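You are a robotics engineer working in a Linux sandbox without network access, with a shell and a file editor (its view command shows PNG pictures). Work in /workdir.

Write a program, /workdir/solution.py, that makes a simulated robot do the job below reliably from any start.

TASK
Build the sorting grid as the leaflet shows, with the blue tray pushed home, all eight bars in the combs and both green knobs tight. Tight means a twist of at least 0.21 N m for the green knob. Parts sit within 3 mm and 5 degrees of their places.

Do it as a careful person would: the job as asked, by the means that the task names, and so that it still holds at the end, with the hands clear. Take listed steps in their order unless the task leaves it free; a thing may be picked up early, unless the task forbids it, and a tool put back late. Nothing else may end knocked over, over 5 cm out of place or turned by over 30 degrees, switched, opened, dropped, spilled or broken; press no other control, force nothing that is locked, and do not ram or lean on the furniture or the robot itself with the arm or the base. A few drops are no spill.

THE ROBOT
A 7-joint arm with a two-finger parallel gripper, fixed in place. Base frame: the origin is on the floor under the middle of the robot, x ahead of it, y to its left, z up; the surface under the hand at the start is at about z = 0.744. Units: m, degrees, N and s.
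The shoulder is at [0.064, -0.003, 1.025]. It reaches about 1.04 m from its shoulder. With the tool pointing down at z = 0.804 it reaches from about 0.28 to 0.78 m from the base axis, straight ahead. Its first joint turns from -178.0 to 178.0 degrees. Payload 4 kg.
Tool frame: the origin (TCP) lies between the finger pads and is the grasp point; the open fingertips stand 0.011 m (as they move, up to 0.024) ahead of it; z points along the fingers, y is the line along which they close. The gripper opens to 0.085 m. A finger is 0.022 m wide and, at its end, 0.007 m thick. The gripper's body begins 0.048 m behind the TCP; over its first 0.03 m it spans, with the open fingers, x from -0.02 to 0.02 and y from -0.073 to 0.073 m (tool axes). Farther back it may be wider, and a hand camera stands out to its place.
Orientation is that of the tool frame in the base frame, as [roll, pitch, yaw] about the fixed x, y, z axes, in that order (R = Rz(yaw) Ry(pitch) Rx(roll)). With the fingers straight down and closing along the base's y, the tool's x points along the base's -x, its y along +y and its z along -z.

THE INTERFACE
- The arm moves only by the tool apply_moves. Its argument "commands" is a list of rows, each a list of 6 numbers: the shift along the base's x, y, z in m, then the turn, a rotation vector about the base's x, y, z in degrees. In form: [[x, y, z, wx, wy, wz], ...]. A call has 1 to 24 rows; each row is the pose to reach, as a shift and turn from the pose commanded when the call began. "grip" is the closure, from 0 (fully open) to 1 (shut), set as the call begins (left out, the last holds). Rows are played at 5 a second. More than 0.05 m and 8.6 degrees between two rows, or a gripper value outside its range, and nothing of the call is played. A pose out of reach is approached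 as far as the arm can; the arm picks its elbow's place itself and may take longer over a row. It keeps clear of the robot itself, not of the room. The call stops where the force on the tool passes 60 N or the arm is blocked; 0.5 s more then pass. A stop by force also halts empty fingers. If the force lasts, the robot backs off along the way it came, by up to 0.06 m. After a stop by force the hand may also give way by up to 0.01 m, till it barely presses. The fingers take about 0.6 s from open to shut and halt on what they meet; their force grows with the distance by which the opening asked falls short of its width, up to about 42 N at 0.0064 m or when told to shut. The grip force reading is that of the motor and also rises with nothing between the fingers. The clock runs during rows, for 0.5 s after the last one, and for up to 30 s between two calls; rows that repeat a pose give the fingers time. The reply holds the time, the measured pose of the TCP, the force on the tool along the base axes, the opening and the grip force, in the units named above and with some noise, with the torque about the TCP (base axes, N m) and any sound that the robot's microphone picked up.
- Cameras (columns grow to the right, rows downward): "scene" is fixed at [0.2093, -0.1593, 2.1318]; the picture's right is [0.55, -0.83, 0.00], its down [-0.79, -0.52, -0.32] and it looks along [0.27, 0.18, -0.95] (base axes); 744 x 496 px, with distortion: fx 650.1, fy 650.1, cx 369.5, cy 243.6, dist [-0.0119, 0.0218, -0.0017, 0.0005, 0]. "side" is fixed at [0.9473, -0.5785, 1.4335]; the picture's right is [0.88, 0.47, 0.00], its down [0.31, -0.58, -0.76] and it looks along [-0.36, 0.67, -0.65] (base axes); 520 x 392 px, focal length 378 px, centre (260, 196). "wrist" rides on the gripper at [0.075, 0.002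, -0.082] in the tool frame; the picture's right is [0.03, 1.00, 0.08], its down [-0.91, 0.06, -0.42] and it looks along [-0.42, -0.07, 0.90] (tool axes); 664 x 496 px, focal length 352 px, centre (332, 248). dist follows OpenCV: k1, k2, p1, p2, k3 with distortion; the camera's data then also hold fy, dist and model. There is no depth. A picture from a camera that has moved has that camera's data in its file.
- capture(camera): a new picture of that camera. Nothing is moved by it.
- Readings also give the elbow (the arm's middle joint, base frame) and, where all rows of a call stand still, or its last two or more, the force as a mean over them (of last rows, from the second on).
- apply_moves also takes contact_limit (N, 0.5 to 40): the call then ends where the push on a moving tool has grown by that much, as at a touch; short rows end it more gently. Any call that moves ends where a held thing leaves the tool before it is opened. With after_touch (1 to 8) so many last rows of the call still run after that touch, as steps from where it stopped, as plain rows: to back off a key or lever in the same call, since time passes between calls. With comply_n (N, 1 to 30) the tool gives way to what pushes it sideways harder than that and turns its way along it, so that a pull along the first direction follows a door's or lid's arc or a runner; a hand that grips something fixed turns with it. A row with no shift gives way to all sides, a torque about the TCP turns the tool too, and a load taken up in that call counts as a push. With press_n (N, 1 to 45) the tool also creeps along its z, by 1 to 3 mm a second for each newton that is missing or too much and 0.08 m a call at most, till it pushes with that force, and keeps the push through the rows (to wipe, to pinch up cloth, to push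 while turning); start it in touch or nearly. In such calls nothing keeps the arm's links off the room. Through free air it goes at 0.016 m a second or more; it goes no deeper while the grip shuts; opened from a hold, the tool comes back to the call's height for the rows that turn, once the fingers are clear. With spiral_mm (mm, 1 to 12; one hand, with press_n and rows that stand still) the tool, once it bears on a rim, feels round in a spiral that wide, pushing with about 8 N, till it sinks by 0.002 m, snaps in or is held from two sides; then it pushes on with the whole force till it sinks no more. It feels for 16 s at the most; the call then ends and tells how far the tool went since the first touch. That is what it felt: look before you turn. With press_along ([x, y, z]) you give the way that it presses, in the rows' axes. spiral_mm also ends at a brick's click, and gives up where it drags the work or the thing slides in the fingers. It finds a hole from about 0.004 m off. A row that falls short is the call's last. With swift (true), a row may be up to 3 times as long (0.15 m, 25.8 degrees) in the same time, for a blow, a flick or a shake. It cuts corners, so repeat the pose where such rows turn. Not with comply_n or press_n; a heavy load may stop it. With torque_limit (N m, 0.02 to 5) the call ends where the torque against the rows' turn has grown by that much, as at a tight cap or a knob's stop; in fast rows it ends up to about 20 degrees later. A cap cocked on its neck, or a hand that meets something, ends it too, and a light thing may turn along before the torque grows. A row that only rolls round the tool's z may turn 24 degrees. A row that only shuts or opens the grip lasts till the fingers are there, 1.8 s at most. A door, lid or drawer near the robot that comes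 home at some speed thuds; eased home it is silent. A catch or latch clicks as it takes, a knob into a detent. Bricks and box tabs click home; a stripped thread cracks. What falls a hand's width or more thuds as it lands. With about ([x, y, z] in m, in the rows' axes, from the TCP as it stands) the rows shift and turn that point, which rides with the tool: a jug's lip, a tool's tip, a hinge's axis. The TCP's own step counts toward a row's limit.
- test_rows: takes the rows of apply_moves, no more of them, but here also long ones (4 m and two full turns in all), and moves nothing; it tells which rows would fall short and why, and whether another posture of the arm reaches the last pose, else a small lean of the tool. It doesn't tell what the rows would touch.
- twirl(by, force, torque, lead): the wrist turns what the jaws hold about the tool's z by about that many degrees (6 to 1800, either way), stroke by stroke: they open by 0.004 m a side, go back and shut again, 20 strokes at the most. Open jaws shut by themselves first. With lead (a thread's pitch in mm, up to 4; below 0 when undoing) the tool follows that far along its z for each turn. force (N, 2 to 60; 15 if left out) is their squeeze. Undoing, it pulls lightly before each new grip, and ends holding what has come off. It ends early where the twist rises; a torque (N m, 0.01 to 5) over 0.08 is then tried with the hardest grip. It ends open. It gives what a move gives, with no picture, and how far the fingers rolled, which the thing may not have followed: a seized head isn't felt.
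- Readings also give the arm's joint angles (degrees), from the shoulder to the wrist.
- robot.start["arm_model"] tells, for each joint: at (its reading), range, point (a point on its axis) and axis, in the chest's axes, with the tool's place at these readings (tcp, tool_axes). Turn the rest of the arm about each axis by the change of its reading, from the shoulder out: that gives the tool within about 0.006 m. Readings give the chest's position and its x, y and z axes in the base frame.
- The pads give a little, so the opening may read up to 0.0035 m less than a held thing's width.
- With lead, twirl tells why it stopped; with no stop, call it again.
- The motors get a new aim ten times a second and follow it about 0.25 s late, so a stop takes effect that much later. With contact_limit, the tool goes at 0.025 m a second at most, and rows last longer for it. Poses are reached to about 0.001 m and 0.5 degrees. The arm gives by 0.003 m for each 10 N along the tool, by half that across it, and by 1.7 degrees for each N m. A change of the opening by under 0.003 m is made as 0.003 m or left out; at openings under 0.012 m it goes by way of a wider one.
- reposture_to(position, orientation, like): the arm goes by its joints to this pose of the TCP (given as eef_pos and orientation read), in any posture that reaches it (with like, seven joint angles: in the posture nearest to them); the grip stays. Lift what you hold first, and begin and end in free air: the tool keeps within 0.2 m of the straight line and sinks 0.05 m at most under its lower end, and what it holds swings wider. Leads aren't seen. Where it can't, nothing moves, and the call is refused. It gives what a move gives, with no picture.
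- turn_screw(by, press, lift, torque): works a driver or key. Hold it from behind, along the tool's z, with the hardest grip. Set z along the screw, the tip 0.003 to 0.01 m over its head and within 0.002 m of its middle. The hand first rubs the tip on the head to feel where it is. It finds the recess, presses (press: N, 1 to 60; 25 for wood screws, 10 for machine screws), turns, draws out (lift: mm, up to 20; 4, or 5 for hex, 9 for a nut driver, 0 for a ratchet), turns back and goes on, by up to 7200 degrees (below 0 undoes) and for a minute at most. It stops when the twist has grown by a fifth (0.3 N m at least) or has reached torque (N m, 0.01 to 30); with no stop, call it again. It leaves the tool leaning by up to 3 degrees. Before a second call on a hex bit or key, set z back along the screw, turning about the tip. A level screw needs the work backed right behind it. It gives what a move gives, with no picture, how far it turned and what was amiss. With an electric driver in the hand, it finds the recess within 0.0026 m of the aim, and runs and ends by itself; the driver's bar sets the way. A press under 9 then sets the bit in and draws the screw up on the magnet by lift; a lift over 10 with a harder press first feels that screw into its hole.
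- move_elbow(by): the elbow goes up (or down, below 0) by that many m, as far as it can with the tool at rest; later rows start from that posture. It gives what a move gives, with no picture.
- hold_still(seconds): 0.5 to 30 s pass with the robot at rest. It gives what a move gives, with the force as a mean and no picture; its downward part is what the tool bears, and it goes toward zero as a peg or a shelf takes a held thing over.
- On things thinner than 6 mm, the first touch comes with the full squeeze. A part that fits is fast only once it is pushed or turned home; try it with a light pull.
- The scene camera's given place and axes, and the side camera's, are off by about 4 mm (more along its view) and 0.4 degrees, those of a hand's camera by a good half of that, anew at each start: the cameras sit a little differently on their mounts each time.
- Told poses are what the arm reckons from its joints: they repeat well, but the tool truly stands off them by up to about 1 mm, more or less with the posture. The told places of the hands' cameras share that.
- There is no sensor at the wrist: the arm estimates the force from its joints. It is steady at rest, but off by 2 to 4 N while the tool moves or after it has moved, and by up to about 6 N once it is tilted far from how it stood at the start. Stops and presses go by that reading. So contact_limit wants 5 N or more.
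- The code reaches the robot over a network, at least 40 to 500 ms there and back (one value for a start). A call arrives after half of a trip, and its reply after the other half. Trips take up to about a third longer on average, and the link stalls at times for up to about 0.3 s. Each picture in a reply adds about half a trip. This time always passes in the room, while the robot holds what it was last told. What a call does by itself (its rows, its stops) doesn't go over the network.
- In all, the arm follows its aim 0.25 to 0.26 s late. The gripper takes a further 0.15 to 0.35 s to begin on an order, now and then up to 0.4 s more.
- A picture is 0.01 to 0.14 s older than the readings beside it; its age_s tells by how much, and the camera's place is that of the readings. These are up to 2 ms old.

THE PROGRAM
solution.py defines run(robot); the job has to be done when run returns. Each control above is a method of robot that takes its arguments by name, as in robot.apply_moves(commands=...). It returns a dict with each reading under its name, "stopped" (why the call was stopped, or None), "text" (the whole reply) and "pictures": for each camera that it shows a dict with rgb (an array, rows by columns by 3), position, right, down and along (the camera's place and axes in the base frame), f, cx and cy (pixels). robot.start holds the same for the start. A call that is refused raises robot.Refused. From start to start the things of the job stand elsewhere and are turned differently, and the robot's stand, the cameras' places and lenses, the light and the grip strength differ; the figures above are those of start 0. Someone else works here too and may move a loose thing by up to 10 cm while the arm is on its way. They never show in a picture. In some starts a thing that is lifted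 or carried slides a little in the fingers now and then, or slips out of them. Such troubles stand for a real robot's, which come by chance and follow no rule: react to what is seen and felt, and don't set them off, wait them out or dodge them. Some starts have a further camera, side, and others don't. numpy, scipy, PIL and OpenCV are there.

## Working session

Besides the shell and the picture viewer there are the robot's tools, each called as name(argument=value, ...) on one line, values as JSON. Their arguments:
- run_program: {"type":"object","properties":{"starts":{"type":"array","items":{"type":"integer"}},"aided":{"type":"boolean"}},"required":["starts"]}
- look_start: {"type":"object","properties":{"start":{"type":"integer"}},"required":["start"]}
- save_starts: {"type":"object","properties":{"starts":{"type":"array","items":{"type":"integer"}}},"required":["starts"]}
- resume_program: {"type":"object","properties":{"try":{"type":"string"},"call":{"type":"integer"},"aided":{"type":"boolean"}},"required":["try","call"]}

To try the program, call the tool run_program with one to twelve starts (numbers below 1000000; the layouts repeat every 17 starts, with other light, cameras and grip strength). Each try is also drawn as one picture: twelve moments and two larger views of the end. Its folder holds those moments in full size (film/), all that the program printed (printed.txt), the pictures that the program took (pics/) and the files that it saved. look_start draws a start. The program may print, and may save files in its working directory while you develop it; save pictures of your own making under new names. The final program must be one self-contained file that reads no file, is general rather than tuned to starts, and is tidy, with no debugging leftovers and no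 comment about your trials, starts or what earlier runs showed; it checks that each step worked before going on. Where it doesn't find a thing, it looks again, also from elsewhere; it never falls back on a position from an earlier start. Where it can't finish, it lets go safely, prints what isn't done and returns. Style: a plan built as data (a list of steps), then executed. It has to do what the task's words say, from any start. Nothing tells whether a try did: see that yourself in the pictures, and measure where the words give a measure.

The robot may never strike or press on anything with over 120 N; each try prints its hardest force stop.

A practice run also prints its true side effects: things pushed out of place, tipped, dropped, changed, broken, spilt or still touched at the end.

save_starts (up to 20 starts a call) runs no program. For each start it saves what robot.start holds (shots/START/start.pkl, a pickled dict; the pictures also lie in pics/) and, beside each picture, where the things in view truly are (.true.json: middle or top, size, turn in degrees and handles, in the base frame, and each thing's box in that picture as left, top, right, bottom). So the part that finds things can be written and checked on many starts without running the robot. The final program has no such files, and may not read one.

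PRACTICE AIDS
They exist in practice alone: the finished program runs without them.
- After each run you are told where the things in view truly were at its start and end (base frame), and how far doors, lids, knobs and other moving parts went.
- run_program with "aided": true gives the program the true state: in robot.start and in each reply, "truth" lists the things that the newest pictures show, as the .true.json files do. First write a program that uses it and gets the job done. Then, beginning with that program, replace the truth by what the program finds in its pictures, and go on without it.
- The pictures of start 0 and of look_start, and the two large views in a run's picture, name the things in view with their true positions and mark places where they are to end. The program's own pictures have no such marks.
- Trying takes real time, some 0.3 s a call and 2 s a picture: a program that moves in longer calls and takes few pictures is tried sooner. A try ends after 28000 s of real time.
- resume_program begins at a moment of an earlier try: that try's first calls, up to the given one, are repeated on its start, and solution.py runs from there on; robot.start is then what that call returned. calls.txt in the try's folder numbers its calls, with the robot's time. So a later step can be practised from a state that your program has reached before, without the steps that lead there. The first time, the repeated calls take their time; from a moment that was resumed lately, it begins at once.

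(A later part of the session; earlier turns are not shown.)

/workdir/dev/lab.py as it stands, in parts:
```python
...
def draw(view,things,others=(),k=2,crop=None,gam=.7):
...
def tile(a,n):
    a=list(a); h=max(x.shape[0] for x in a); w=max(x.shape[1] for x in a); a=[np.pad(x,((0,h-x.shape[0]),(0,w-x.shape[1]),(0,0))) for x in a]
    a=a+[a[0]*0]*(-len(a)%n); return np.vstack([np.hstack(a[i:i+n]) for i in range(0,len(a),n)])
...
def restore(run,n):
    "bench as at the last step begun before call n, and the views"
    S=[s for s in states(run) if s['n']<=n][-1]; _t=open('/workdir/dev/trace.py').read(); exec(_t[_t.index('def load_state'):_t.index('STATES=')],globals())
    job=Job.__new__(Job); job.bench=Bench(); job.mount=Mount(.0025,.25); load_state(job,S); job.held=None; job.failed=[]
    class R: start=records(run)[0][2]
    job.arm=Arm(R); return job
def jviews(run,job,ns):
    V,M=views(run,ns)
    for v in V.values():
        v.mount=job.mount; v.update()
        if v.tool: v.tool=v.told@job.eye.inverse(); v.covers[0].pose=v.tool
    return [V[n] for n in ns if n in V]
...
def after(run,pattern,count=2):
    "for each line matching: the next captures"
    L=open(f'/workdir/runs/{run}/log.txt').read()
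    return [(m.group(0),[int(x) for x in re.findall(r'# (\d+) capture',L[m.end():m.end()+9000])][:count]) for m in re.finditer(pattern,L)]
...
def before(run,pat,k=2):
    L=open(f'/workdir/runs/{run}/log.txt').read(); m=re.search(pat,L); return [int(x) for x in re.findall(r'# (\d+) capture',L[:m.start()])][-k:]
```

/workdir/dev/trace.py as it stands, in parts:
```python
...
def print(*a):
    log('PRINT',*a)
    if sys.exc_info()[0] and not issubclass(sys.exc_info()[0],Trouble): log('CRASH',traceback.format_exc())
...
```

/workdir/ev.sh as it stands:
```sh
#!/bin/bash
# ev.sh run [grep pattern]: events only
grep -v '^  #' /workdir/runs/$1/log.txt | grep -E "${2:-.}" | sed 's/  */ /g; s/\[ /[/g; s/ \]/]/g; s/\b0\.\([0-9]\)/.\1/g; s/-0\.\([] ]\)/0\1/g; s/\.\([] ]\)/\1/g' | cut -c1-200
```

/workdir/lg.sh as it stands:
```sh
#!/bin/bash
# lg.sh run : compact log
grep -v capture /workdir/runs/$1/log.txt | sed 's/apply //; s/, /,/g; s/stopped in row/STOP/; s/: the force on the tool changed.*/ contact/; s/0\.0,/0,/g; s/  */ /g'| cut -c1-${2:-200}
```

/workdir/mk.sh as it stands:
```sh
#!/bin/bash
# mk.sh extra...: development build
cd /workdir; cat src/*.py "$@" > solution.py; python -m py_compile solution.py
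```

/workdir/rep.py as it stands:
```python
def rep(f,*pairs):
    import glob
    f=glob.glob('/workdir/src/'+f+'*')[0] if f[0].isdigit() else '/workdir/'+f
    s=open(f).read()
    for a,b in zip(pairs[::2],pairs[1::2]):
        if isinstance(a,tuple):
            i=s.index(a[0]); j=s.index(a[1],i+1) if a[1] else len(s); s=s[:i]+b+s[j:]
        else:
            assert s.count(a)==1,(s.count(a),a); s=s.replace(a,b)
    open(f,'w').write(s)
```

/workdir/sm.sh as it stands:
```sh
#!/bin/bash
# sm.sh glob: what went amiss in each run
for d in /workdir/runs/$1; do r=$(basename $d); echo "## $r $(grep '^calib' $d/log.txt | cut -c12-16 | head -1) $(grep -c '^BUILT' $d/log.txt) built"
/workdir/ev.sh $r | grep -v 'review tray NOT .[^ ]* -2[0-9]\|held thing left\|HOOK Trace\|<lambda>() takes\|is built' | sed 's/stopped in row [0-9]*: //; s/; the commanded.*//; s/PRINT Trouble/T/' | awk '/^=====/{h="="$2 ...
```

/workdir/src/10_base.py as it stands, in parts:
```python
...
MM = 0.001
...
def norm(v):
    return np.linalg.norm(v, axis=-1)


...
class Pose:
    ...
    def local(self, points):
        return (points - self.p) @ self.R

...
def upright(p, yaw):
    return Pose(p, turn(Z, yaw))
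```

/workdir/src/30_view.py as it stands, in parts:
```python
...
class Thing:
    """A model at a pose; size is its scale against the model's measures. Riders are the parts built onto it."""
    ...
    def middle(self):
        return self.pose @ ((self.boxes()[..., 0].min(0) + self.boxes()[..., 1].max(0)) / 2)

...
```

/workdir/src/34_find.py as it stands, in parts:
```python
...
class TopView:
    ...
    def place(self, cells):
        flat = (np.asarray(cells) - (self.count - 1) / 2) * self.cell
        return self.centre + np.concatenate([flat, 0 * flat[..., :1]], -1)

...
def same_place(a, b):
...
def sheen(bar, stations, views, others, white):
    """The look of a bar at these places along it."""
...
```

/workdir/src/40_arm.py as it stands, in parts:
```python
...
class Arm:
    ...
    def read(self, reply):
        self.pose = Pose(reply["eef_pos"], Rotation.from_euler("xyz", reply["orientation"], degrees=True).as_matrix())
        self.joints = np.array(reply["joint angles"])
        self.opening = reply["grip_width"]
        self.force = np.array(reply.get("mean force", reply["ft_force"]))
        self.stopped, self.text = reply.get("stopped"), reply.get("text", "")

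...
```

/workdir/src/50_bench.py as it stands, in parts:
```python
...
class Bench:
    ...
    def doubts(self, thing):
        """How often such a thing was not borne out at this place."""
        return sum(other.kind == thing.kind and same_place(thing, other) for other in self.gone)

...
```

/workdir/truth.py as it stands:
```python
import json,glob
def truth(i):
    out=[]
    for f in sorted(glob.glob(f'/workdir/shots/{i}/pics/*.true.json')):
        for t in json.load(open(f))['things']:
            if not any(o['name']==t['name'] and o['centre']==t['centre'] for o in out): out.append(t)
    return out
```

run_program(starts=[108,109,110,111,112,113,114,115,116,117,118,119], aided=true)

```text
start 108: the program ran to its end; ended at 1252 s after 536 calls; force stops 0; side effects: none; picture: runs/026_start108/film.png
truly, at the start (base frame, m): brown grid frame middle [0.491, -0.26, 0.785], turned -179.0 degrees; blue catch tray middle [0.298, -0.284, 0.763], turned 1.0 degrees; black comb middle [0.273, -0.091, 0.763], turned 152.0 degrees; yellow clamp strip middle [0.365, -0.098, 0.767], turned 129.0 degrees; grid bar middle [0.449, -0.084, 0.767], turned 87.0 degrees; grid bar middle [0.439, 0.024, 0.757], turned -12.0 degrees; grid bar middle [0.529, -0.089, 0.767], turned 87.0 degrees; grid bar middle [0.607, -0.087, 0.751], turned -90.0 degrees; black comb middle [0.244, -0.482, 0.763], turned 169.0 degrees; yellow clamp strip middle [0.354, -0.493, 0.767], turned 168.0 degrees; grid bar middle [0.453, -0.663, 0.751], turned 92.0 degrees; grid bar middle [0.323, -0.711, 0.754], turned -27.0 degrees; grid bar middle [0.462, -0.532, 0.757], turned 151.0 degrees; grid bar middle [0.602, -0.569, 0.755], turned -4.0 degrees; green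 knob middle [0.265, -0.005, 0.764], turned -103.0 degrees; green knob middle [0.467, -0.421, 0.756], turned -130.0 degrees
truly, at the end (base frame, m): brown grid frame middle [0.491, -0.26, 0.785], turned -179.0 degrees; blue catch tray middle [0.492, -0.243, 0.77], turned -179.0 degrees; black comb middle [0.415, -0.261, 0.8], turned -179.0 degrees; yellow clamp strip middle [0.416, -0.261, 0.814], turned -179.0 degrees; grid bar middle [0.492, -0.301, 0.803], turned -179.0 degrees; grid bar middle [0.49, -0.252, 0.803], turned 1.0 degrees; grid bar middle [0.493, -0.317, 0.803], turned -179.0 degrees; grid bar middle [0.492, -0.285, 0.803], turned 1.0 degrees; black comb middle [0.566, -0.259, 0.8], turned 1.0 degrees; yellow clamp strip middle [0.567, -0.259, 0.814], turned 1.0 degrees; grid bar middle [0.491, -0.219, 0.803], turned -179.0 degrees; grid bar middle [0.49, -0.203, 0.803], turned 1.0 degrees; grid bar middle [0.492, -0.268, 0.803], turned -179.0 degrees; grid bar middle [0.49, -0.236, 0.803], turned 1.0 degrees; green knob middle [0.574, -0.259, 0.829], turned -121.0 degrees; green knob middle [0.408, -0.261, 0.829], turned -133.0 degrees

start 109: the program ran to its end; ended at 1428 s after 541 calls; force stops 0; side effects: none; picture: runs/026_start109/film.png
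truly, at the start (base frame, m): brown grid frame middle [0.586, 0.407, 0.781], turned -51.0 degrees; blue catch tray middle [0.413, 0.273, 0.759], turned 74.0 degrees; black comb middle [0.715, 0.197, 0.759], turned -125.0 degrees; yellow clamp strip middle [0.772, 0.254, 0.763], turned 76.0 degrees; grid bar middle [0.373, 0.484, 0.763], turned -56.0 degrees; grid bar middle [0.145, 0.558, 0.748], turned -115.0 degrees; grid bar middle [0.438, 0.528, 0.763], turned -56.0 degrees; grid bar middle [0.266, 0.566, 0.748], turned 43.0 degrees; black comb middle [0.653, -0.038, 0.755], turned 19.0 degrees; yellow clamp strip middle [0.6, 0.131, 0.763], turned 50.0 degrees; grid bar middle [0.215, 0.377, 0.763], turned 133.0 degrees; grid bar middle [0.22, 0.429, 0.762], turned -50.0 degrees; grid bar middle [0.626, 0.199, 0.748], turned -53.0 degrees; grid bar middle [0.301, 0.456, 0.763], turned 133.0 degrees; green knob middle [0.136, 0.456, 0.752], turned 128.0 degrees; green knob middle [0.691, 0.087, 0.76], turned 21.0 degrees
truly, at the end (base frame, m): brown grid frame middle [0.585, 0.407, 0.781], turned -51.0 degrees; blue catch tray middle [0.573, 0.398, 0.766], turned -51.0 degrees; black comb middle [0.632, 0.351, 0.795], turned -50.0 degrees; yellow clamp strip middle [0.631, 0.351, 0.808], turned -50.0 degrees; grid bar middle [0.604, 0.421, 0.798], turned 129.0 degrees; grid bar middle [0.544, 0.371, 0.798], turned 129.0 degrees; grid bar middle [0.628, 0.442, 0.798], turned 129.0 degrees; grid bar middle [0.58, 0.401, 0.798], turned -51.0 degrees; black comb middle [0.54, 0.463, 0.795], turned 129.0 degrees; yellow clamp strip middle [0.54, 0.463, 0.808], turned 129.0 degrees; grid bar middle [0.556, 0.382, 0.798], turned -51.0 degrees; grid bar middle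 [0.567, 0.392, 0.798], turned 129.0 degrees; grid bar middle [0.616, 0.431, 0.798], turned -51.0 degrees; grid bar middle [0.592, 0.411, 0.798], turned -51.0 degrees; green knob middle [0.535, 0.468, 0.822], turned -4.0 degrees; green knob middle [0.636, 0.345, 0.822], turned -39.0 degrees

start 110: the program ran to its end; ended at 1259 s after 511 calls; force stops 0; side effects: none; picture: runs/026_start110/film.png
truly, at the start (base frame, m): brown grid frame middle [0.261, 0.506, 0.772], turned 165.0 degrees; blue catch tray middle [0.265, 0.318, 0.75], turned 77.0 degrees; black comb middle [0.085, 0.274, 0.749], turned -69.0 degrees; yellow clamp strip middle [0.056, 0.371, 0.754], turned 133.0 degrees; grid bar middle [0.049, 0.453, 0.753], turned -9.0 degrees; grid bar middle [0.031, 0.495, 0.753], turned 171.0 degrees; grid bar middle [0.068, 0.547, 0.753], turned -11.0 degrees; grid bar middle [-0.035, 0.613, 0.738], turned -175.0 degrees; black comb middle [0.564, 0.246, 0.749], turned -85.0 degrees; yellow clamp strip middle [0.503, 0.337, 0.754], turned -76.0 degrees; grid bar middle [0.406, 0.496, 0.738], turned -95.0 degrees; grid bar middle [0.686, 0.263, 0.738], turned -108.0 degrees; grid bar middle [0.625, 0.537, 0.738], turned -111.0 degrees; grid bar middle [0.655, 0.375, 0.738], turned 179.0 degrees; green knob middle [-0.068, 0.334, 0.751], turned -103.0 degrees; green knob middle [0.476, 0.269, 0.751], turned 98.0 degrees
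truly, at the end (base frame, m): brown grid frame middle [0.261, 0.506, 0.772], turned 165.0 degrees; blue catch tray middle [0.266, 0.521, 0.757], turned 165.0 degrees; black comb middle [0.189, 0.526, 0.787], turned 165.0 degrees; yellow clamp strip middle [0.189, 0.525, 0.8], turned 165.0 degrees; grid bar middle [0.267, 0.53, 0.789], turned 165.0 degrees; grid bar middle [0.263, 0.515, 0.789], turned -15.0 degrees; grid bar middle [0.271, 0.545, 0.789], turned 165.0 degrees; grid bar middle [0.259, 0.499, 0.789], turned -15.0 degrees; black comb middle [0.332, 0.488, 0.787], turned -15.0 degrees; yellow clamp strip middle [0.332, 0.487, 0.8], turned -15.0 degrees; grid bar middle [0.276, 0.561, 0.789], turned 165.0 degrees; grid bar middle [0.246, 0.453, 0.789], turned 165.0 degrees; grid bar middle [0.255, 0.483, 0.789], turned 165.0 degrees; grid bar middle [0.251, 0.468, 0.789], turned 165.0 degrees; green knob middle [0.339, 0.485, 0.815], turned -38.0 degrees; green knob middle [0.182, 0.527, 0.815], turned -74.0 degrees

start 111: the program ran to its end; ended at 1707 s after 928 calls; force stops 0; side effects: none; picture: runs/026_start111/film.png
truly, at the start (base frame, m): brown grid frame middle [0.596, 0.319, 0.772], turned -29.0 degrees; blue catch tray middle [0.486, 0.176, 0.749], turned -138.0 degrees; black comb middle [0.633, -0.017, 0.746], turned 67.0 degrees; yellow clamp strip middle [0.7, 0.056, 0.751], turned 41.0 degrees; grid bar middle [0.394, 0.384, 0.737], turned -40.0 degrees; grid bar middle [0.41, 0.473, 0.753], turned -38.0 degrees; grid bar middle [0.562, 0.508, 0.737], turned -36.0 degrees; grid bar middle [0.445, 0.611, 0.737], turned -155.0 degrees; black comb middle [0.227, 0.33, 0.747], turned 54.0 degrees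; yellow clamp strip middle [0.279, 0.369, 0.751], turned -133.0 degrees; grid bar middle [0.755, 0.154, 0.753], turned 136.0 degrees; grid bar middle [0.934, 0.265, 0.737], turned -90.0 degrees; grid bar middle [0.881, 0.135, 0.737], turned 22.0 degrees; grid bar middle [0.788, 0.343, 0.737], turned -41.0 degrees; green knob middle [0.287, 0.514, 0.741], turned -78.0 degrees; green knob middle [0.315, 0.26, 0.749], turned 92.0 degrees
truly, at the end (base frame, m): brown grid frame middle [0.596, 0.319, 0.772], turned -29.0 degrees; blue catch tray middle [0.587, 0.304, 0.757], turned -29.0 degrees; black comb middle [0.664, 0.282, 0.788], turned -29.0 degrees; yellow clamp strip middle [0.7, 0.056, 0.751], turned 41.0 degrees; grid bar middle [0.609, 0.341, 0.79], turned -29.0 degrees; grid bar middle [0.592, 0.312, 0.79], turned -29.0 degrees; grid bar middle [0.618, 0.356, 0.791], turned 151.0 degrees; grid bar middle [0.583, 0.297, 0.79], turned -29.0 degrees; black comb middle [0.528, 0.357, 0.788], turned 152.0 degrees; yellow clamp strip middle [0.279, 0.369, 0.751], turned -133.0 degrees; grid bar middle [0.6, 0.327, 0.79], turned 151.0 degrees; grid bar middle [0.95, 0.265, 0.737], turned -125.0 degrees; grid bar middle [0.576, 0.282, 0.79], turned -29.0 degrees; grid bar middle [0.624, 0.371, 0.791], turned -29.0 degrees; green knob middle [0.287, 0.514, 0.741], turned -78.0 degrees; green knob middle [0.315, 0.26, 0.749], turned 92.0 degrees

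start 112: the program ran to its end; ended at 1499 s after 553 calls; force stops 0; side effects: none; picture: runs/026_start112/film.png
truly, at the start (base frame, m): brown grid frame middle [0.61, 0.172, 0.787], turned -50.0 degrees; blue catch tray middle [0.495, 0.056, 0.763], turned -142.0 degrees; black comb middle [0.326, 0.151, 0.762], turned 28.0 degrees; yellow clamp strip middle [0.348, 0.26, 0.765], turned 54.0 degrees; grid bar middle [0.438, 0.331, 0.767], turned 133.0 degrees; grid bar middle [0.47, 0.36, 0.767], turned 133.0 degrees; grid bar middle [0.501, 0.39, 0.767], turned 133.0 degrees; grid bar middle [0.47, 0.222, 0.751], turned 37.0 degrees; black comb middle [0.593, -0.135, 0.762], turned -148.0 degrees; yellow clamp strip middle [0.648, -0.072, 0.765], turned 43.0 degrees; grid bar middle [0.721, -0.025, 0.767], turned 122.0 degrees; grid bar middle [0.758, -0.001, 0.767], turned -58.0 degrees; grid bar middle [0.839, -0.12, 0.751], turned -97.0 degrees; grid bar middle [0.704, 0.102, 0.751], turned 40.0 degrees; green knob middle [0.507, 0.509, 0.755], turned -24.0 degrees; green knob middle [0.699, -0.282, 0.755], turned 48.0 degrees
truly, at the end (base frame, m): brown grid frame middle [0.61, 0.172, 0.787], turned -50.0 degrees; blue catch tray middle [0.597, 0.16, 0.772], turned -51.0 degrees; black comb middle [0.661, 0.109, 0.804], turned -50.0 degrees; yellow clamp strip middle [0.558, 0.235, 0.818], turned 130.0 degrees; grid bar middle [0.616, 0.178, 0.807], turned 129.0 degrees; grid bar middle [0.603, 0.167, 0.807], turned 129.0 degrees; grid bar middle [0.589, 0.155, 0.807], turned 129.0 degrees; grid bar middle [0.656, 0.213, 0.807], turned -51.0 degrees; black comb middle [0.558, 0.235, 0.804], turned 130.0 degrees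; yellow clamp strip middle [0.662, 0.109, 0.818], turned -50.0 degrees; grid bar middle [0.644, 0.2, 0.807], turned 129.0 degrees; grid bar middle [0.63, 0.189, 0.807], turned -51.0 degrees; grid bar middle [0.575, 0.144, 0.807], turned 129.0 degrees; grid bar middle [0.561, 0.134, 0.807], turned 129.0 degrees; green knob middle [0.667, 0.103, 0.835], turned -118.0 degrees; green knob middle [0.553, 0.241, 0.835], turned 47.0 degrees

start 113: the program ran to its end; ended at 1271 s after 558 calls; force stops 0; side effects: none; picture: runs/026_start113/film.png
truly, at the start (base frame, m): brown grid frame middle [0.232, 0.577, 0.774], turned 0.0 degrees; blue catch tray middle [0.211, 0.369, 0.751], turned 88.0 degrees; black comb middle [-0.047, 0.317, 0.75], turned -85.0 degrees; yellow clamp strip middle [0.012, 0.418, 0.754], turned 92.0 degrees; grid bar middle [-0.01, 0.495, 0.755], turned -169.0 degrees; grid bar middle [-0.018, 0.535, 0.755], turned -169.0 degrees; grid bar middle [0.096, 0.556, 0.74], turned -89.0 degrees; grid bar middle [-0.121, 0.665, 0.74], turned 46.0 degrees; black comb middle [0.415, 0.337, 0.75], turned -74.0 degrees; yellow clamp strip middle [0.414, 0.396, 0.754], turned 97.0 degrees; grid bar middle [0.472, 0.672, 0.744], turned -115.0 degrees; grid bar middle [0.604, 0.366, 0.74], turned -108.0 degrees; grid bar middle [0.426, 0.463, 0.74], turned -9.0 degrees; grid bar middle [0.576, 0.551, 0.74], turned 87.0 degrees; green knob middle [-0.147, 0.349, 0.744], turned 168.0 degrees; green knob middle [0.278, 0.465, 0.744], turned 176.0 degrees
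truly, at the end (base frame, m): brown grid frame middle [0.232, 0.577, 0.774], turned 0.0 degrees; blue catch tray middle [0.231, 0.561, 0.759], turned 0.0 degrees; black comb middle [0.156, 0.578, 0.79], turned -180.0 degrees; yellow clamp strip middle [0.308, 0.578, 0.803], turned 0.0 degrees; grid bar middle [0.233, 0.586, 0.792], turned 0.0 degrees; grid bar middle [0.234, 0.603, 0.792], turned 0.0 degrees; grid bar middle [0.233, 0.636, 0.792], turned -180.0 degrees; grid bar middle [0.233, 0.536, 0.792], turned 0.0 degrees; black comb middle [0.309, 0.578, 0.79], turned 0.0 degrees; yellow clamp strip middle [0.156, 0.577, 0.803], turned -180.0 degrees; grid bar middle [0.233, 0.57, 0.792], turned -180.0 degrees; grid bar middle [0.232, 0.52, 0.792], turned -180.0 degrees; grid bar middle [0.234, 0.62, 0.792], turned 0.0 degrees; grid bar middle [0.232, 0.554, 0.792], turned 0.0 degrees; green knob middle [0.148, 0.577, 0.818], turned -29.0 degrees; green knob middle [0.316, 0.578, 0.818], turned 101.0 degrees

start 114: the program ran to its end; ended at 1284 s after 533 calls; force stops 0; side effects: none; picture: runs/026_start114/film.png
truly, at the start (base frame, m): brown grid frame middle [0.64, 0.255, 0.779], turned 44.0 degrees; blue catch tray middle [0.48, 0.145, 0.756], turned 45.0 degrees; black comb middle [0.282, 0.3, 0.755], turned 31.0 degrees; yellow clamp strip middle [0.359, 0.327, 0.758], turned 48.0 degrees; grid bar middle [0.515, 0.381, 0.754], turned -36.0 degrees; grid bar middle [0.324, 0.504, 0.744], turned 105.0 degrees; grid bar middle [0.477, 0.472, 0.76], turned 132.0 degrees; grid bar middle [0.508, 0.5, 0.76], turned 131.0 degrees; black comb middle [0.553, -0.03, 0.755], turned 36.0 degrees; yellow clamp strip middle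 [0.649, 0.003, 0.758], turned 46.0 degrees; grid bar middle [0.828, 0.013, 0.747], turned 149.0 degrees; grid bar middle [0.726, -0.062, 0.751], turned -120.0 degrees; grid bar middle [0.704, 0.072, 0.744], turned -47.0 degrees; grid bar middle [0.911, 0.163, 0.744], turned -127.0 degrees; green knob middle [0.363, 0.211, 0.748], turned 60.0 degrees; green knob middle [0.714, -0.166, 0.748], turned -50.0 degrees
truly, at the end (base frame, m): brown grid frame middle [0.607, 0.222, 0.779], turned 44.0 degrees; blue catch tray middle [0.618, 0.209, 0.764], turned 44.0 degrees; black comb middle [0.55, 0.167, 0.795], turned -136.0 degrees; yellow clamp strip middle [0.663, 0.278, 0.809], turned 44.0 degrees; grid bar middle [0.636, 0.191, 0.798], turned 44.0 degrees; grid bar middle [0.565, 0.265, 0.798], turned 44.0 degrees; grid bar middle [0.613, 0.217, 0.798], turned 44.0 degrees; grid bar middle [0.625, 0.204, 0.798], turned 44.0 degrees; black comb middle [0.664, 0.277, 0.795], turned 44.0 degrees; yellow clamp strip middle [0.55, 0.168, 0.809], turned -136.0 degrees; grid bar middle [0.602, 0.229, 0.798], turned -136.0 degrees; grid bar middle [0.588, 0.24, 0.798], turned -136.0 degrees; grid bar middle [0.649, 0.18, 0.798], turned 44.0 degrees; grid bar middle [0.577, 0.254, 0.798], turned -136.0 degrees; green knob middle [0.669, 0.282, 0.825], turned 148.0 degrees; green knob middle [0.544, 0.162, 0.825], turned 68.0 degrees

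start 115: the program ran to its end; ended at 1328 s after 545 calls; force stops 0; side effects: none; picture: runs/026_start115/film.png
truly, at the start (base frame, m): brown grid frame middle [0.576, -0.137, 0.782], turned 13.0 degrees; blue catch tray middle [0.351, -0.094, 0.757], turned 4.0 degrees; black comb middle [0.324, 0.117, 0.756], turned 5.0 degrees; yellow clamp strip middle [0.411, 0.122, 0.76], turned -176.0 degrees; grid bar middle [0.485, 0.222, 0.755], turned 109.0 degrees; grid bar middle [0.449, 0.087, 0.744], turned -82.0 degrees; grid bar middle [0.563, 0.192, 0.76], turned -81.0 degrees; grid bar middle [0.707, 0.186, 0.745], turned -124.0 degrees; black comb middle [0.357, -0.385, 0.756], turned -178.0 degrees; yellow clamp strip middle [0.452, -0.333, 0.76], turned 179.0 degrees; grid bar middle [0.491, -0.402, 0.745], turned -85.0 degrees; grid bar middle [0.647, -0.415, 0.745], turned 10.0 degrees; grid bar middle [0.631, -0.314, 0.762], turned 93.0 degrees; grid bar middle [0.534, -0.457, 0.748], turned -85.0 degrees; green knob middle [0.528, 0.02, 0.749], turned 36.0 degrees; green knob middle [0.381, -0.538, 0.749], turned 147.0 degrees
truly, at the end (base frame, m): brown grid frame middle [0.576, -0.137, 0.782], turned 13.0 degrees; blue catch tray middle [0.579, -0.155, 0.766], turned 13.0 degrees; black comb middle [0.657, -0.118, 0.799], turned 13.0 degrees; yellow clamp strip middle [0.493, -0.156, 0.814], turned -167.0 degrees; grid bar middle [0.559, -0.075, 0.802], turned 13.0 degrees; grid bar middle [0.584, -0.182, 0.802], turned -167.0 degrees; grid bar middle [0.569, -0.11, 0.802], turned 13.0 degrees; grid bar middle [0.565, -0.092, 0.802], turned -167.0 degrees; black comb middle [0.493, -0.156, 0.799], turned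 -167.0 degrees; yellow clamp strip middle [0.658, -0.118, 0.814], turned 13.0 degrees; grid bar middle [0.583, -0.163, 0.802], turned 13.0 degrees; grid bar middle [0.578, -0.146, 0.802], turned 13.0 degrees; grid bar middle [0.59, -0.199, 0.802], turned -167.0 degrees; grid bar middle [0.573, -0.128, 0.802], turned 13.0 degrees; green knob middle [0.666, -0.117, 0.831], turned 25.0 degrees; green knob middle [0.486, -0.158, 0.831], turned -170.0 degrees

start 116: the program ran to its end; ended at 1240 s after 518 calls; force stops 0; side effects: none; picture: runs/026_start116/film.png
truly, at the start (base frame, m): brown grid frame middle [0.517, -0.081, 0.785], turned -85.0 degrees; blue catch tray middle [0.343, -0.108, 0.76], turned -1.0 degrees; black comb middle [0.321, 0.157, 0.759], turned -179.0 degrees; yellow clamp strip middle [0.415, 0.11, 0.763], turned 1.0 degrees; grid bar middle [0.317, 0.285, 0.748], turned -7.0 degrees; grid bar middle [0.546, 0.157, 0.764], turned 97.0 degrees; grid bar middle [0.588, 0.162, 0.764], turned 97.0 degrees; grid bar middle [0.689, 0.177, 0.752], turned 175.0 degrees; black comb middle [0.302, -0.426, 0.759], turned -2.0 degrees; yellow clamp strip middle [0.41, -0.298, 0.763], turned -175.0 degrees; grid bar middle [0.648, -0.197, 0.748], turned -85.0 degrees; grid bar middle [0.532, -0.31, 0.764], turned -89.0 degrees; grid bar middle [0.495, -0.422, 0.757], turned 78.0 degrees; grid bar middle [0.681, -0.369, 0.748], turned 56.0 degrees; green knob middle [0.436, 0.264, 0.752], turned 87.0 degrees; green knob middle [0.55, -0.423, 0.752], turned -154.0 degrees
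truly, at the end (base frame, m): brown grid frame middle [0.517, -0.082, 0.785], turned -85.0 degrees; blue catch tray middle [0.499, -0.083, 0.769], turned -85.0 degrees; black comb middle [0.524, -0.163, 0.801], turned -85.0 degrees; yellow clamp strip middle [0.524, -0.164, 0.816], turned -85.0 degrees; grid bar middle [0.455, -0.087, 0.804], turned -85.0 degrees; grid bar middle [0.544, -0.079, 0.804], turned -85.0 degrees; grid bar middle [0.526, -0.08, 0.804], turned -85.0 degrees; grid bar middle [0.508, -0.083, 0.804], turned -85.0 degrees; black comb middle [0.51, 0.001, 0.801], turned 95.0 degrees; yellow clamp strip middle [0.51, 0.001, 0.816], turned 95.0 degrees; grid bar middle [0.579, -0.076, 0.804], turned -85.0 degrees; grid bar middle [0.561, -0.078, 0.804], turned -85.0 degrees; grid bar middle [0.472, -0.085, 0.804], turned 95.0 degrees; grid bar middle [0.49, -0.082, 0.805], turned 95.0 degrees; green knob middle [0.51, 0.009, 0.833], turned 63.0 degrees; green knob middle [0.525, -0.172, 0.833], turned -129.0 degrees

start 117: the program ran to its end; ended at 1144 s after 510 calls; force stops 0; side effects: none; picture: runs/026_start117/film.png
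truly, at the start (base frame, m): brown grid frame middle [0.566, 0.39, 0.782], turned 143.0 degrees; blue catch tray middle [0.401, 0.247, 0.757], turned 42.0 degrees; black comb middle [0.231, 0.411, 0.755], turned 42.0 degrees; yellow clamp strip middle [0.315, 0.436, 0.758], turned 55.0 degrees; grid bar middle [0.668, 0.192, 0.762], turned 137.0 degrees; grid bar middle [0.215, 0.584, 0.745], turned -154.0 degrees; grid bar middle [0.728, 0.256, 0.762], turned 137.0 degrees; grid bar middle [0.367, 0.692, 0.745], turned 10.0 degrees; black comb middle [0.559, 0.087, 0.755], turned 58.0 degrees; yellow clamp strip middle [0.584, 0.137, 0.758], turned -121.0 degrees; grid bar middle [0.344, 0.505, 0.762], turned 138.0 degrees; grid bar middle [0.373, 0.538, 0.762], turned 138.0 degrees; grid bar middle [0.777, 0.068, 0.745], turned 75.0 degrees; grid bar middle [0.433, 0.605, 0.762], turned 138.0 degrees; green knob middle [0.168, 0.38, 0.749], turned 153.0 degrees; green knob middle [0.675, -0.039, 0.749], turned 32.0 degrees
truly, at the end (base frame, m): brown grid frame middle [0.566, 0.39, 0.782], turned 143.0 degrees; blue catch tray middle [0.577, 0.404, 0.766], turned 143.0 degrees; black comb middle [0.633, 0.34, 0.799], turned -37.0 degrees; yellow clamp strip middle [0.499, 0.439, 0.814], turned 143.0 degrees; grid bar middle [0.593, 0.426, 0.802], turned 143.0 degrees; grid bar middle [0.528, 0.339, 0.802], turned 143.0 degrees; grid bar middle [0.604, 0.441, 0.802], turned 143.0 degrees; grid bar middle [0.551, 0.368, 0.802], turned -37.0 degrees; black comb middle [0.499, 0.44, 0.799], turned 143.0 degrees; yellow clamp strip middle [0.633, 0.339, 0.814], turned -37.0 degrees; grid bar middle [0.57, 0.398, 0.802], turned -37.0 degrees; grid bar middle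 [0.582, 0.412, 0.802], turned -37.0 degrees; grid bar middle [0.537, 0.355, 0.802], turned -37.0 degrees; grid bar middle [0.56, 0.383, 0.802], turned -37.0 degrees; green knob middle [0.493, 0.444, 0.83], turned -71.0 degrees; green knob middle [0.639, 0.335, 0.83], turned -127.0 degrees

start 118: the program ran to its end; ended at 1220 s after 532 calls; force stops 0; side effects: none; picture: runs/026_start118/film.png
truly, at the start (base frame, m): brown grid frame middle [0.514, -0.2, 0.775], turned 84.0 degrees; blue catch tray middle [0.335, -0.199, 0.752], turned -3.0 degrees; black comb middle [0.304, 0.049, 0.752], turned 168.0 degrees; yellow clamp strip middle [0.375, -0.002, 0.756], turned 10.0 degrees; grid bar middle [0.446, 0.058, 0.741], turned -109.0 degrees; grid bar middle [0.575, 0.121, 0.741], turned -7.0 degrees; grid bar middle [0.557, 0.024, 0.756], turned 71.0 degrees; grid bar middle [0.596, 0.011, 0.756], turned 71.0 degrees; black comb middle [0.268, -0.386, 0.752], turned -16.0 degrees; yellow clamp strip middle [0.358, -0.377, 0.756], turned 145.0 degrees; grid bar middle [0.405, -0.587, 0.741], turned -25.0 degrees; grid bar middle [0.501, -0.392, 0.755], turned 102.0 degrees; grid bar middle [0.469, -0.53, 0.741], turned 170.0 degrees; grid bar middle [0.553, -0.434, 0.756], turned 81.0 degrees; green knob middle [0.372, 0.159, 0.745], turned -144.0 degrees; green knob middle [0.328, -0.475, 0.753], turned -65.0 degrees
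truly, at the end (base frame, m): brown grid frame middle [0.514, -0.2, 0.775], turned 85.0 degrees; blue catch tray middle [0.53, -0.2, 0.76], turned 85.0 degrees; black comb middle [0.507, -0.275, 0.79], turned -95.0 degrees; yellow clamp strip middle [0.507, -0.276, 0.804], turned -95.0 degrees; grid bar middle [0.49, -0.197, 0.793], turned 85.0 degrees; grid bar middle [0.506, -0.199, 0.793], turned -95.0 degrees; grid bar middle [0.539, -0.202, 0.793], turned -95.0 degrees; grid bar middle [0.555, -0.204, 0.793], turned -95.0 degrees; black comb middle [0.521, -0.124, 0.79], turned 85.0 degrees; yellow clamp strip middle [0.521, -0.124, 0.804], turned 85.0 degrees; grid bar middle [0.457, -0.195, 0.793], turned -95.0 degrees; grid bar middle [0.571, -0.205, 0.793], turned 84.0 degrees; grid bar middle [0.474, -0.197, 0.793], turned 85.0 degrees; grid bar middle [0.522, -0.201, 0.793], turned 85.0 degrees; green knob middle [0.506, -0.282, 0.818], turned 35.0 degrees; green knob middle [0.522, -0.117, 0.818], turned -132.0 degrees

start 119: the program ran to its end; ended at 1153 s after 524 calls; force stops 0; side effects: none; picture: runs/026_start119/film.png
truly, at the start (base frame, m): brown grid frame middle [0.624, 0.186, 0.783], turned -52.0 degrees; blue catch tray middle [0.507, 0.076, 0.761], turned 45.0 degrees; black comb middle [0.299, 0.202, 0.76], turned -147.0 degrees; yellow clamp strip middle [0.356, 0.243, 0.764], turned 11.0 degrees; grid bar middle [0.471, 0.294, 0.754], turned 102.0 degrees; grid bar middle [0.299, 0.397, 0.75], turned 26.0 degrees; grid bar middle [0.386, 0.385, 0.754], turned 40.0 degrees; grid bar middle [0.584, 0.501, 0.75], turned -104.0 degrees; black comb middle [0.643, -0.151, 0.76], turned 41.0 degrees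; yellow clamp strip middle [0.672, -0.098, 0.764], turned 35.0 degrees; grid bar middle [0.752, 0.105, 0.75], turned 30.0 degrees; grid bar middle [0.774, -0.256, 0.75], turned -143.0 degrees; grid bar middle [0.799, -0.134, 0.75], turned -55.0 degrees; grid bar middle [0.91, 0.041, 0.75], turned 121.0 degrees; green knob middle [0.38, 0.12, 0.754], turned -79.0 degrees; green knob middle [0.543, -0.064, 0.754], turned -128.0 degrees
truly, at the end (base frame, m): brown grid frame middle [0.624, 0.186, 0.783], turned -52.0 degrees; blue catch tray middle [0.61, 0.177, 0.769], turned -52.0 degrees; black comb middle [0.67, 0.128, 0.798], turned -52.0 degrees; yellow clamp strip middle [0.67, 0.128, 0.812], turned -52.0 degrees; grid bar middle [0.656, 0.211, 0.801], turned -52.0 degrees; grid bar middle [0.593, 0.162, 0.801], turned -52.0 degrees; grid bar middle [0.644, 0.201, 0.801], turned -52.0 degrees; grid bar middle [0.631, 0.191, 0.801], turned 128.0 degrees; black comb middle [0.578, 0.245, 0.798], turned 128.0 degrees; yellow clamp strip middle [0.579, 0.245, 0.812], turned 128.0 degrees; grid bar middle [0.669, 0.22, 0.801], turned -52.0 degrees; grid bar middle [0.58, 0.151, 0.801], turned 128.0 degrees; grid bar middle [0.606, 0.171, 0.801], turned -52.0 degrees; grid bar middle [0.619, 0.181, 0.801], turned 128.0 degrees; green knob middle [0.674, 0.122, 0.826], turned -176.0 degrees; green knob middle [0.574, 0.251, 0.826], turned -152.0 degrees
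```

```bash
cd /workdir; ./ev.sh 026_start111 | awk '/lay in bar 8/{f=1} f' | grep -v '^frame' | cut -c1-125 | head -40; ./sm.sh '026_*' 100 7 | grep -v '^=' | grep -v 'pick FAILED' | head -70
```

```text
===== lay in bar 8 #377 t662/731
measure bar(932,264,5.5|90)t2.6 ok [-.2 -1.2 0 0 0 .9] err[.7 -1.6 .9]
grasp bar cost 23.3 open 56 tips [-24 0 3] pitch 42 roll 0 SWIVEL -48 r .91 cpu0.6
pick FAILED
measure bar(950,265,5.5|54)t0.2 GONE [3 11.3 .1 0 0 11.6] err[0 0 .9] tilt45
+found bar(949,265,5.7|54)t1.6 err[.5 -.7 .7] tilt45
measure bar(950,265,5.5|55)t-.1 GONE [.5 -.1 -.2 0 -.1 .3] err[0 -.5 .9] tilt45
+found bar(949,265,5.5|54)t1.3 err[.5 -.6 .8] tilt45
measure bar(950,266,5.6|55)t0.0 GONE [.7 .1 0 0 0 .2] err[-.2 -.7 .8] tilt45
+found bar(949,265,5.6|55)t1.5 err[.8 -.8 .8] tilt45
measure bar(950,265,5.5|55)t0.8 ok [.8 -.4 -.1 0 -.1 .1] err[0 -.4 .9] tilt45
grasp bar cost 20.6 open 26 tips [-24 0 5] pitch -42 roll -8 r .93 cpu0.7
pick FAILED
measure bar(949,265,5.7|54)t0.2 GONE [-.1 .2 .2 0 .1 -.4] err[.1 -.6 .7] tilt45
+found bar(949,265,5.7|55)t1.0 err[.5 -.7 .7] tilt45
measure bar(950,265,5.5|54)t0.2 GONE [.5 -.2 -.2 0 -.1 -.1] err[0 -.5 .9] tilt45
+found bar(949,265,5.5|55)t0.1 err[.5 -.5 .9] tilt45
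measure bar(950,265,5.5|55)t0.3 GONE [.1 -.2 0 0 0 -.1] err[.4 -.4 .9] tilt45
+found bar(949,265,5.5|55)t0.1 err[.8 -.6 .8] tilt45
measure bar(949,265,5.6|55)t0.2 GONE [.6 -.1 0 0 0 -.1] err[.2 -.5 .8] tilt45
+found bar(949,265,5.5|55)t-1.8 
measure bar(950,265,5.5|54)t0.2 GONE [0 -.4 0 0 0 -.6] err[.1 -.3 .9] tilt45
PRINT Trouble: no bar could be picked up
+found bar(950,265,5.5|55)t-2.3 
measure bar(950,265,5.5|55)t0.0 GONE [.2 .2 0 0 0 -.4] err[-.2 -.5 .9] tilt45
+found bar(950,265,5.5|55)t-2.5 
measure bar(949,265,5.5|54)t0.4 GONE [-.2 .1 0 0 0 -.3] err[.1 -.5 .9] tilt45
PRINT Trouble: no loose bar is to be seen
PRINT Trouble: no loose bar is to be seen
PRINT Trouble: no loose bar is to be seen
PRINT Trouble: no loose bar is to be seen
PRINT Trouble: no loose bar is to be seen
PRINT Not done: lay in bar 8; put on the right clamp strip; put on the left clamp strip; tighten the right knob; tighten the 
## 026_start108 0.960 15 built
measure knob(467,-425,27.6|62)t-7.9 FALLEN180 GONE [-3.4 -3 28.7 -178.8 -19.8 -.5] err[40.3 87.9 7.3
+found knob(564,-431,-.7|11)t6.0 err[-.2 -.6 1.5]
grasp knob cost 11.0 open 43 tips [-1 0 9] pitch -7 roll 0 INDIRECT r .21 cpu0.7
parking knob(330,-221,.0|61)t0.0 tilt 0 hold 7 cpu0.6
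## 026_start109 0.923 15 built
## 026_start110 0.943 15 built
## 026_start111 0.997 10 built
measure bar(565,515,6.1|144)t-5.6 GONE [.5 -8.3 -.3 0 -.4 1] err[-79.1 -.7 -.1] tilt61
+found bar(628,469,5.5|144)t3.6 err[-1.3 -1.1 .9] tilt61
grasp bar cost 23.3 open 56 tips [-24 0 3] pitch 42 roll 0 SWIVEL -48 r .91 cpu0.6
## 026_start112 1.037 15 built
grasp NONE bar(704,102,5.7|40)t1.6 cpu12.2
grasp bar cost 16.9 open 44 tips [-7 0 1] pitch 28 roll 0 SWIVEL -35 r .79 cpu0.6
measure bar(838,-113,10.0|109)t-2.9 GONE [6 -2.6 4.1 .2 3.1 -8.5] err[-9.7 -9.1 -4.2] tilt81
+found bar(849,-118,6.2|98)t5.4 err[-1.2 -.6 .1] tilt81
## 026_start113 0.975 15 built
parking knob(-127,495,-.0|90)t0.0 tilt 0 hold 7 cpu0.5
SET ASIDE
T: the strip slipped out of the fingers
+found strip(382,513,5.3|106)t5.9 err[-.2 .3 0] tilt12
## 026_start114 1.005 15 built
T: the bar slipped out of the fingers
+found bar(476,471,22.3|132)t5.6 err[.7 -.8 .2] tilt19
## 026_start115 1.071 15 built
SOUND 119 [('heard', 'thud')]
T: the comb slipped out of the fingers
+found comb(346,-386,9.2|-86)t5.0 err[.6 .8 -.4]
## 026_start116 1.049 15 built
## 026_start117 1.062 15 built
## 026_start118 0.962 15 built
T: the bar slipped out of the fingers
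+found bar(439,39,8.8|73)t3.3 err[19.9 1.1 -1.5] tilt152
## 026_start119 0.947 15 built
grasp bar cost 21.8 open 27 tips [35 0 2] pitch 35 roll 0 SWIVEL -20 r .85 cpu0.9
```

```bash
cd /workdir && ./lg.sh 026_start111 150 | awk '/grasp bar cost 20.6/{f=1} f' | head -9; ./ev.sh 023_start94 | awk '/lay in bar 8/{f=1} f' | cut -c1-110 | head -18; cat > /tmp/b.py <<'EOF'
exec(open('/workdir/dev/lab.py').read())
run='026_start111'; ns=before(run,r'grasp bar cost 20.6',2); ns+=after(run,r'grasp bar cost 20.6',1)[0][1]; job=restore(run,ns[0]); b=job.bench; V=jviews(run,job,ns)
t=Thing('bar',upright([.950,.265,b.table+.0055],55),b.size)
for v in V: print(v.pose.p,v.pose.z,sheen(t,np.linspace(-66,66,23),[v],[],b.white))
cv2.imwrite('v/a.png',tile([draw(v,[t],k=.68) for v in V],3))
EOF
python /tmp/b.py | sed 's/np.float[0-9]*//g; s/\([0-9]\.[0-9][0-9]\)[0-9]*/\1/g'
```

```text
grasp bar cost 20.6 open 26 tips [-24. -0. 5.] pitch -42 roll -8 r 0.93 cpu0.7
 # 434 (3,[0,0,0,0,0,0.0]) {'grip': 0.698} t769/820 [847.1 265.5 876. ] F [-1.5 -0.7 1.4] w26.0 
 # 435 (24,[52.3,-21.2,2.0,86.1,26.0,-122.5]) t775/824 [899.4 243.8 878.3] F [-0.9 -0.8 1.3] w26.0 
 # 436 (7,[19.7,-6.4,-4.5,25.4,13.8,-27.8]) t777/825 [919.5 237.1 872.7] F [-1.4 0.1 -0.4] w26.0 
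 # 437 (4,[0,0,-74.7,0,-0,-0.0]) t779/827 [919.1 237.5 799.5] F [-0.8 -1.6 -0.3] w26.0 
pick FAILED
 # 439 (24,[-32.1,-34.6,79.5,-54.7,-59.8,83.8]) t785/831 [887.6 202.3 878.5] F [-1.9 -2. 1.2] w26.0 
 # 440 (13,[-28.8,-30.2,-4.7,-33.9,-34.4,44.5]) t788/833 [858.4 172.7 873.2] F [-0.7 -3.2 1.3] w26.0 
 # 441 repos t792/836 [858.6 173.1 873.6] F [-2.1 -1.3 1.4] w26.0 [ 2 59 0 59 -53 37 95] 
===== lay in bar 8 #361 t624/623
measure bar(933,265,5.9|89)t4.4 ok [.8 -.9 .1 0 .1 -.1] err[-.5 -1.1 .5]
grasp bar cost 23.3 open 56 tips [-24 0 3] pitch 42 roll 0 SWIVEL -48 r .91 cpu0.5
pick FAILED
measure bar(952,261,8.2|60)t3.0 ok [1.2 7.5 2.4 -.1 1.8 18.8] err[2.1 -1.8 -1.7] tilt9
grasp bar cost 15.8 open 19 tips [-24 0 3] pitch -42 roll -15 r .93 cpu0.4
pick FAILED
measure bar(954,264,6.1|61)t3.6 ok [3.1 -.5 -2 0 -1.7 .7] err[-1.1 -1.3 .4] tilt9
grasp bar cost 18.6 open 44 tips [8 0 3] pitch 42 roll -0 SWIVEL -35 r .93 cpu0.4
pick FAILED
measure bar(951,260,5.8|30)t1.9 ok [-3.4 -1 -.3 .2 -.2 4.4] err[5.1 -.7 .7] tilt7
grasp bar cost 7.0 open 26 tips [8 0 3] pitch -42 roll -0 r .93 cpu0.2
pick FAILED
measure bar(952,260,5.9|30)t2.1 ok [.6 -.1 .1 0 -.1 -.2] err[4.5 -.6 .5] tilt7
grasp bar cost 7.8 open 26 tips [-2 0 3] pitch 42 roll 0 r .93 cpu0.2
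gauge bar [.8 -.1 .4 0 1.3 -.1] m0.68 err[.5 -.4 -1.4] tilt7
gauge bar [.1 0 -.3 0 -1 0] m0.79 err[.6 .4 -.9] tilt7
sight frame [.2 -.2 -.1 .1] m0.76 err[.3 .5 -1]
[0.84 0.18 0.96] [ 0.34  0.18 -0.92] Sheen(streak=(0.73), tint=(0.11), roundness=(1.83), light=(-0.12), shown=1.0)
[0.83 0.34 0.96] [ 0.32 -0.41 -0.85] Sheen(streak=(0.90), tint=(0.19), roundness=(2.24), light=(0.28), shown=1.0)
[0.86 0.15 0.81] [ 0.59  0.71 -0.39] Sheen(streak=(0.33), tint=(0.15), roundness=(0.51), light=(-0.25), shown=1.0)
```

View /workdir/v/a.png

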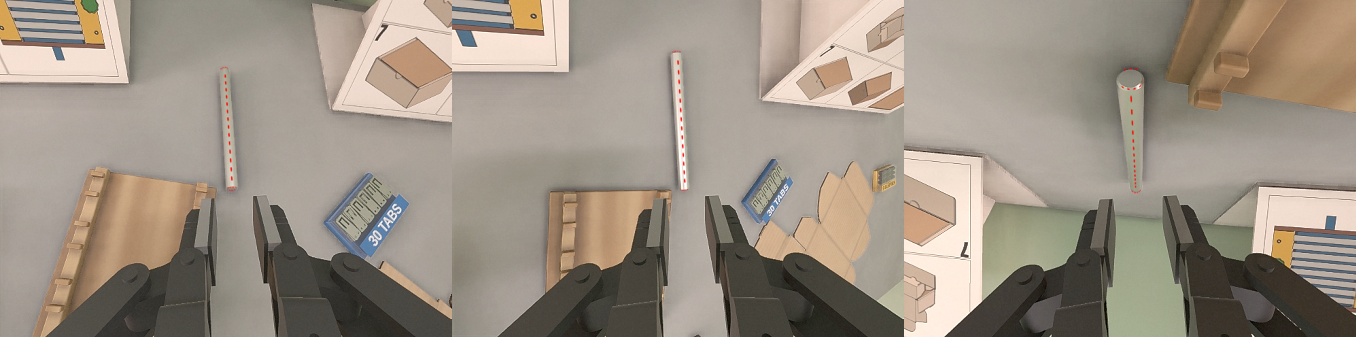

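```bash
cd /workdir && cat > /tmp/e.py <<'EOF'
import sys; sys.path.insert(0,'/workdir')
from rep import rep
rep('55','''        least = -2 if thing.trust > 2 and bench.doubts(thing) else 0.5      # it showed clearly from elsewhere once more
''','''        least = max(-2, 0.5 - bench.doubts(thing) * (2.5 if thing.trust > 2 else 0.8))      # less, as it keeps showing there
''')
rep('50','''        """How often such a thing was not borne out at this place."""
        return sum(other.kind == thing.kind and same_place(thing, other) for other in self.gone)''','''        """How often such a thing was not borne out at this place."""
        return sum(other.kind == thing.kind and same_place(thing, other) for other in self.gone)''')
rep('70','''        if seen.match < 0.3 or norm(seen.pose.p - thing.pose.p) > 4 * MM:
            self.failed.append(tool)
            return False
        tool += seen.pose @ thing.pose.local(tool.p) - tool.p
''','''        if seen.match > 0.3 and norm(seen.pose.p - thing.pose.p) < 4 * MM:
            tool += seen.pose @ thing.pose.local(tool.p) - tool.p
        elif not any(norm(thing.middle() - place) < 5 * MM for place in self.unconfirmed):
            self.unconfirmed.append(thing.middle())
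            return False
''','''        self.failed, self.passed_over, self.held_shape = [], [], None
''','''        self.failed, self.passed_over, self.held_shape = [], [], None
        self.unconfirmed = []       # where a thing didn't show just before a grasp; if it is found there again, it is there
''')
EOF
python /tmp/e.py; ./mk.sh dev/devtools.py dev/trace.py
```

```text
(no output)
```

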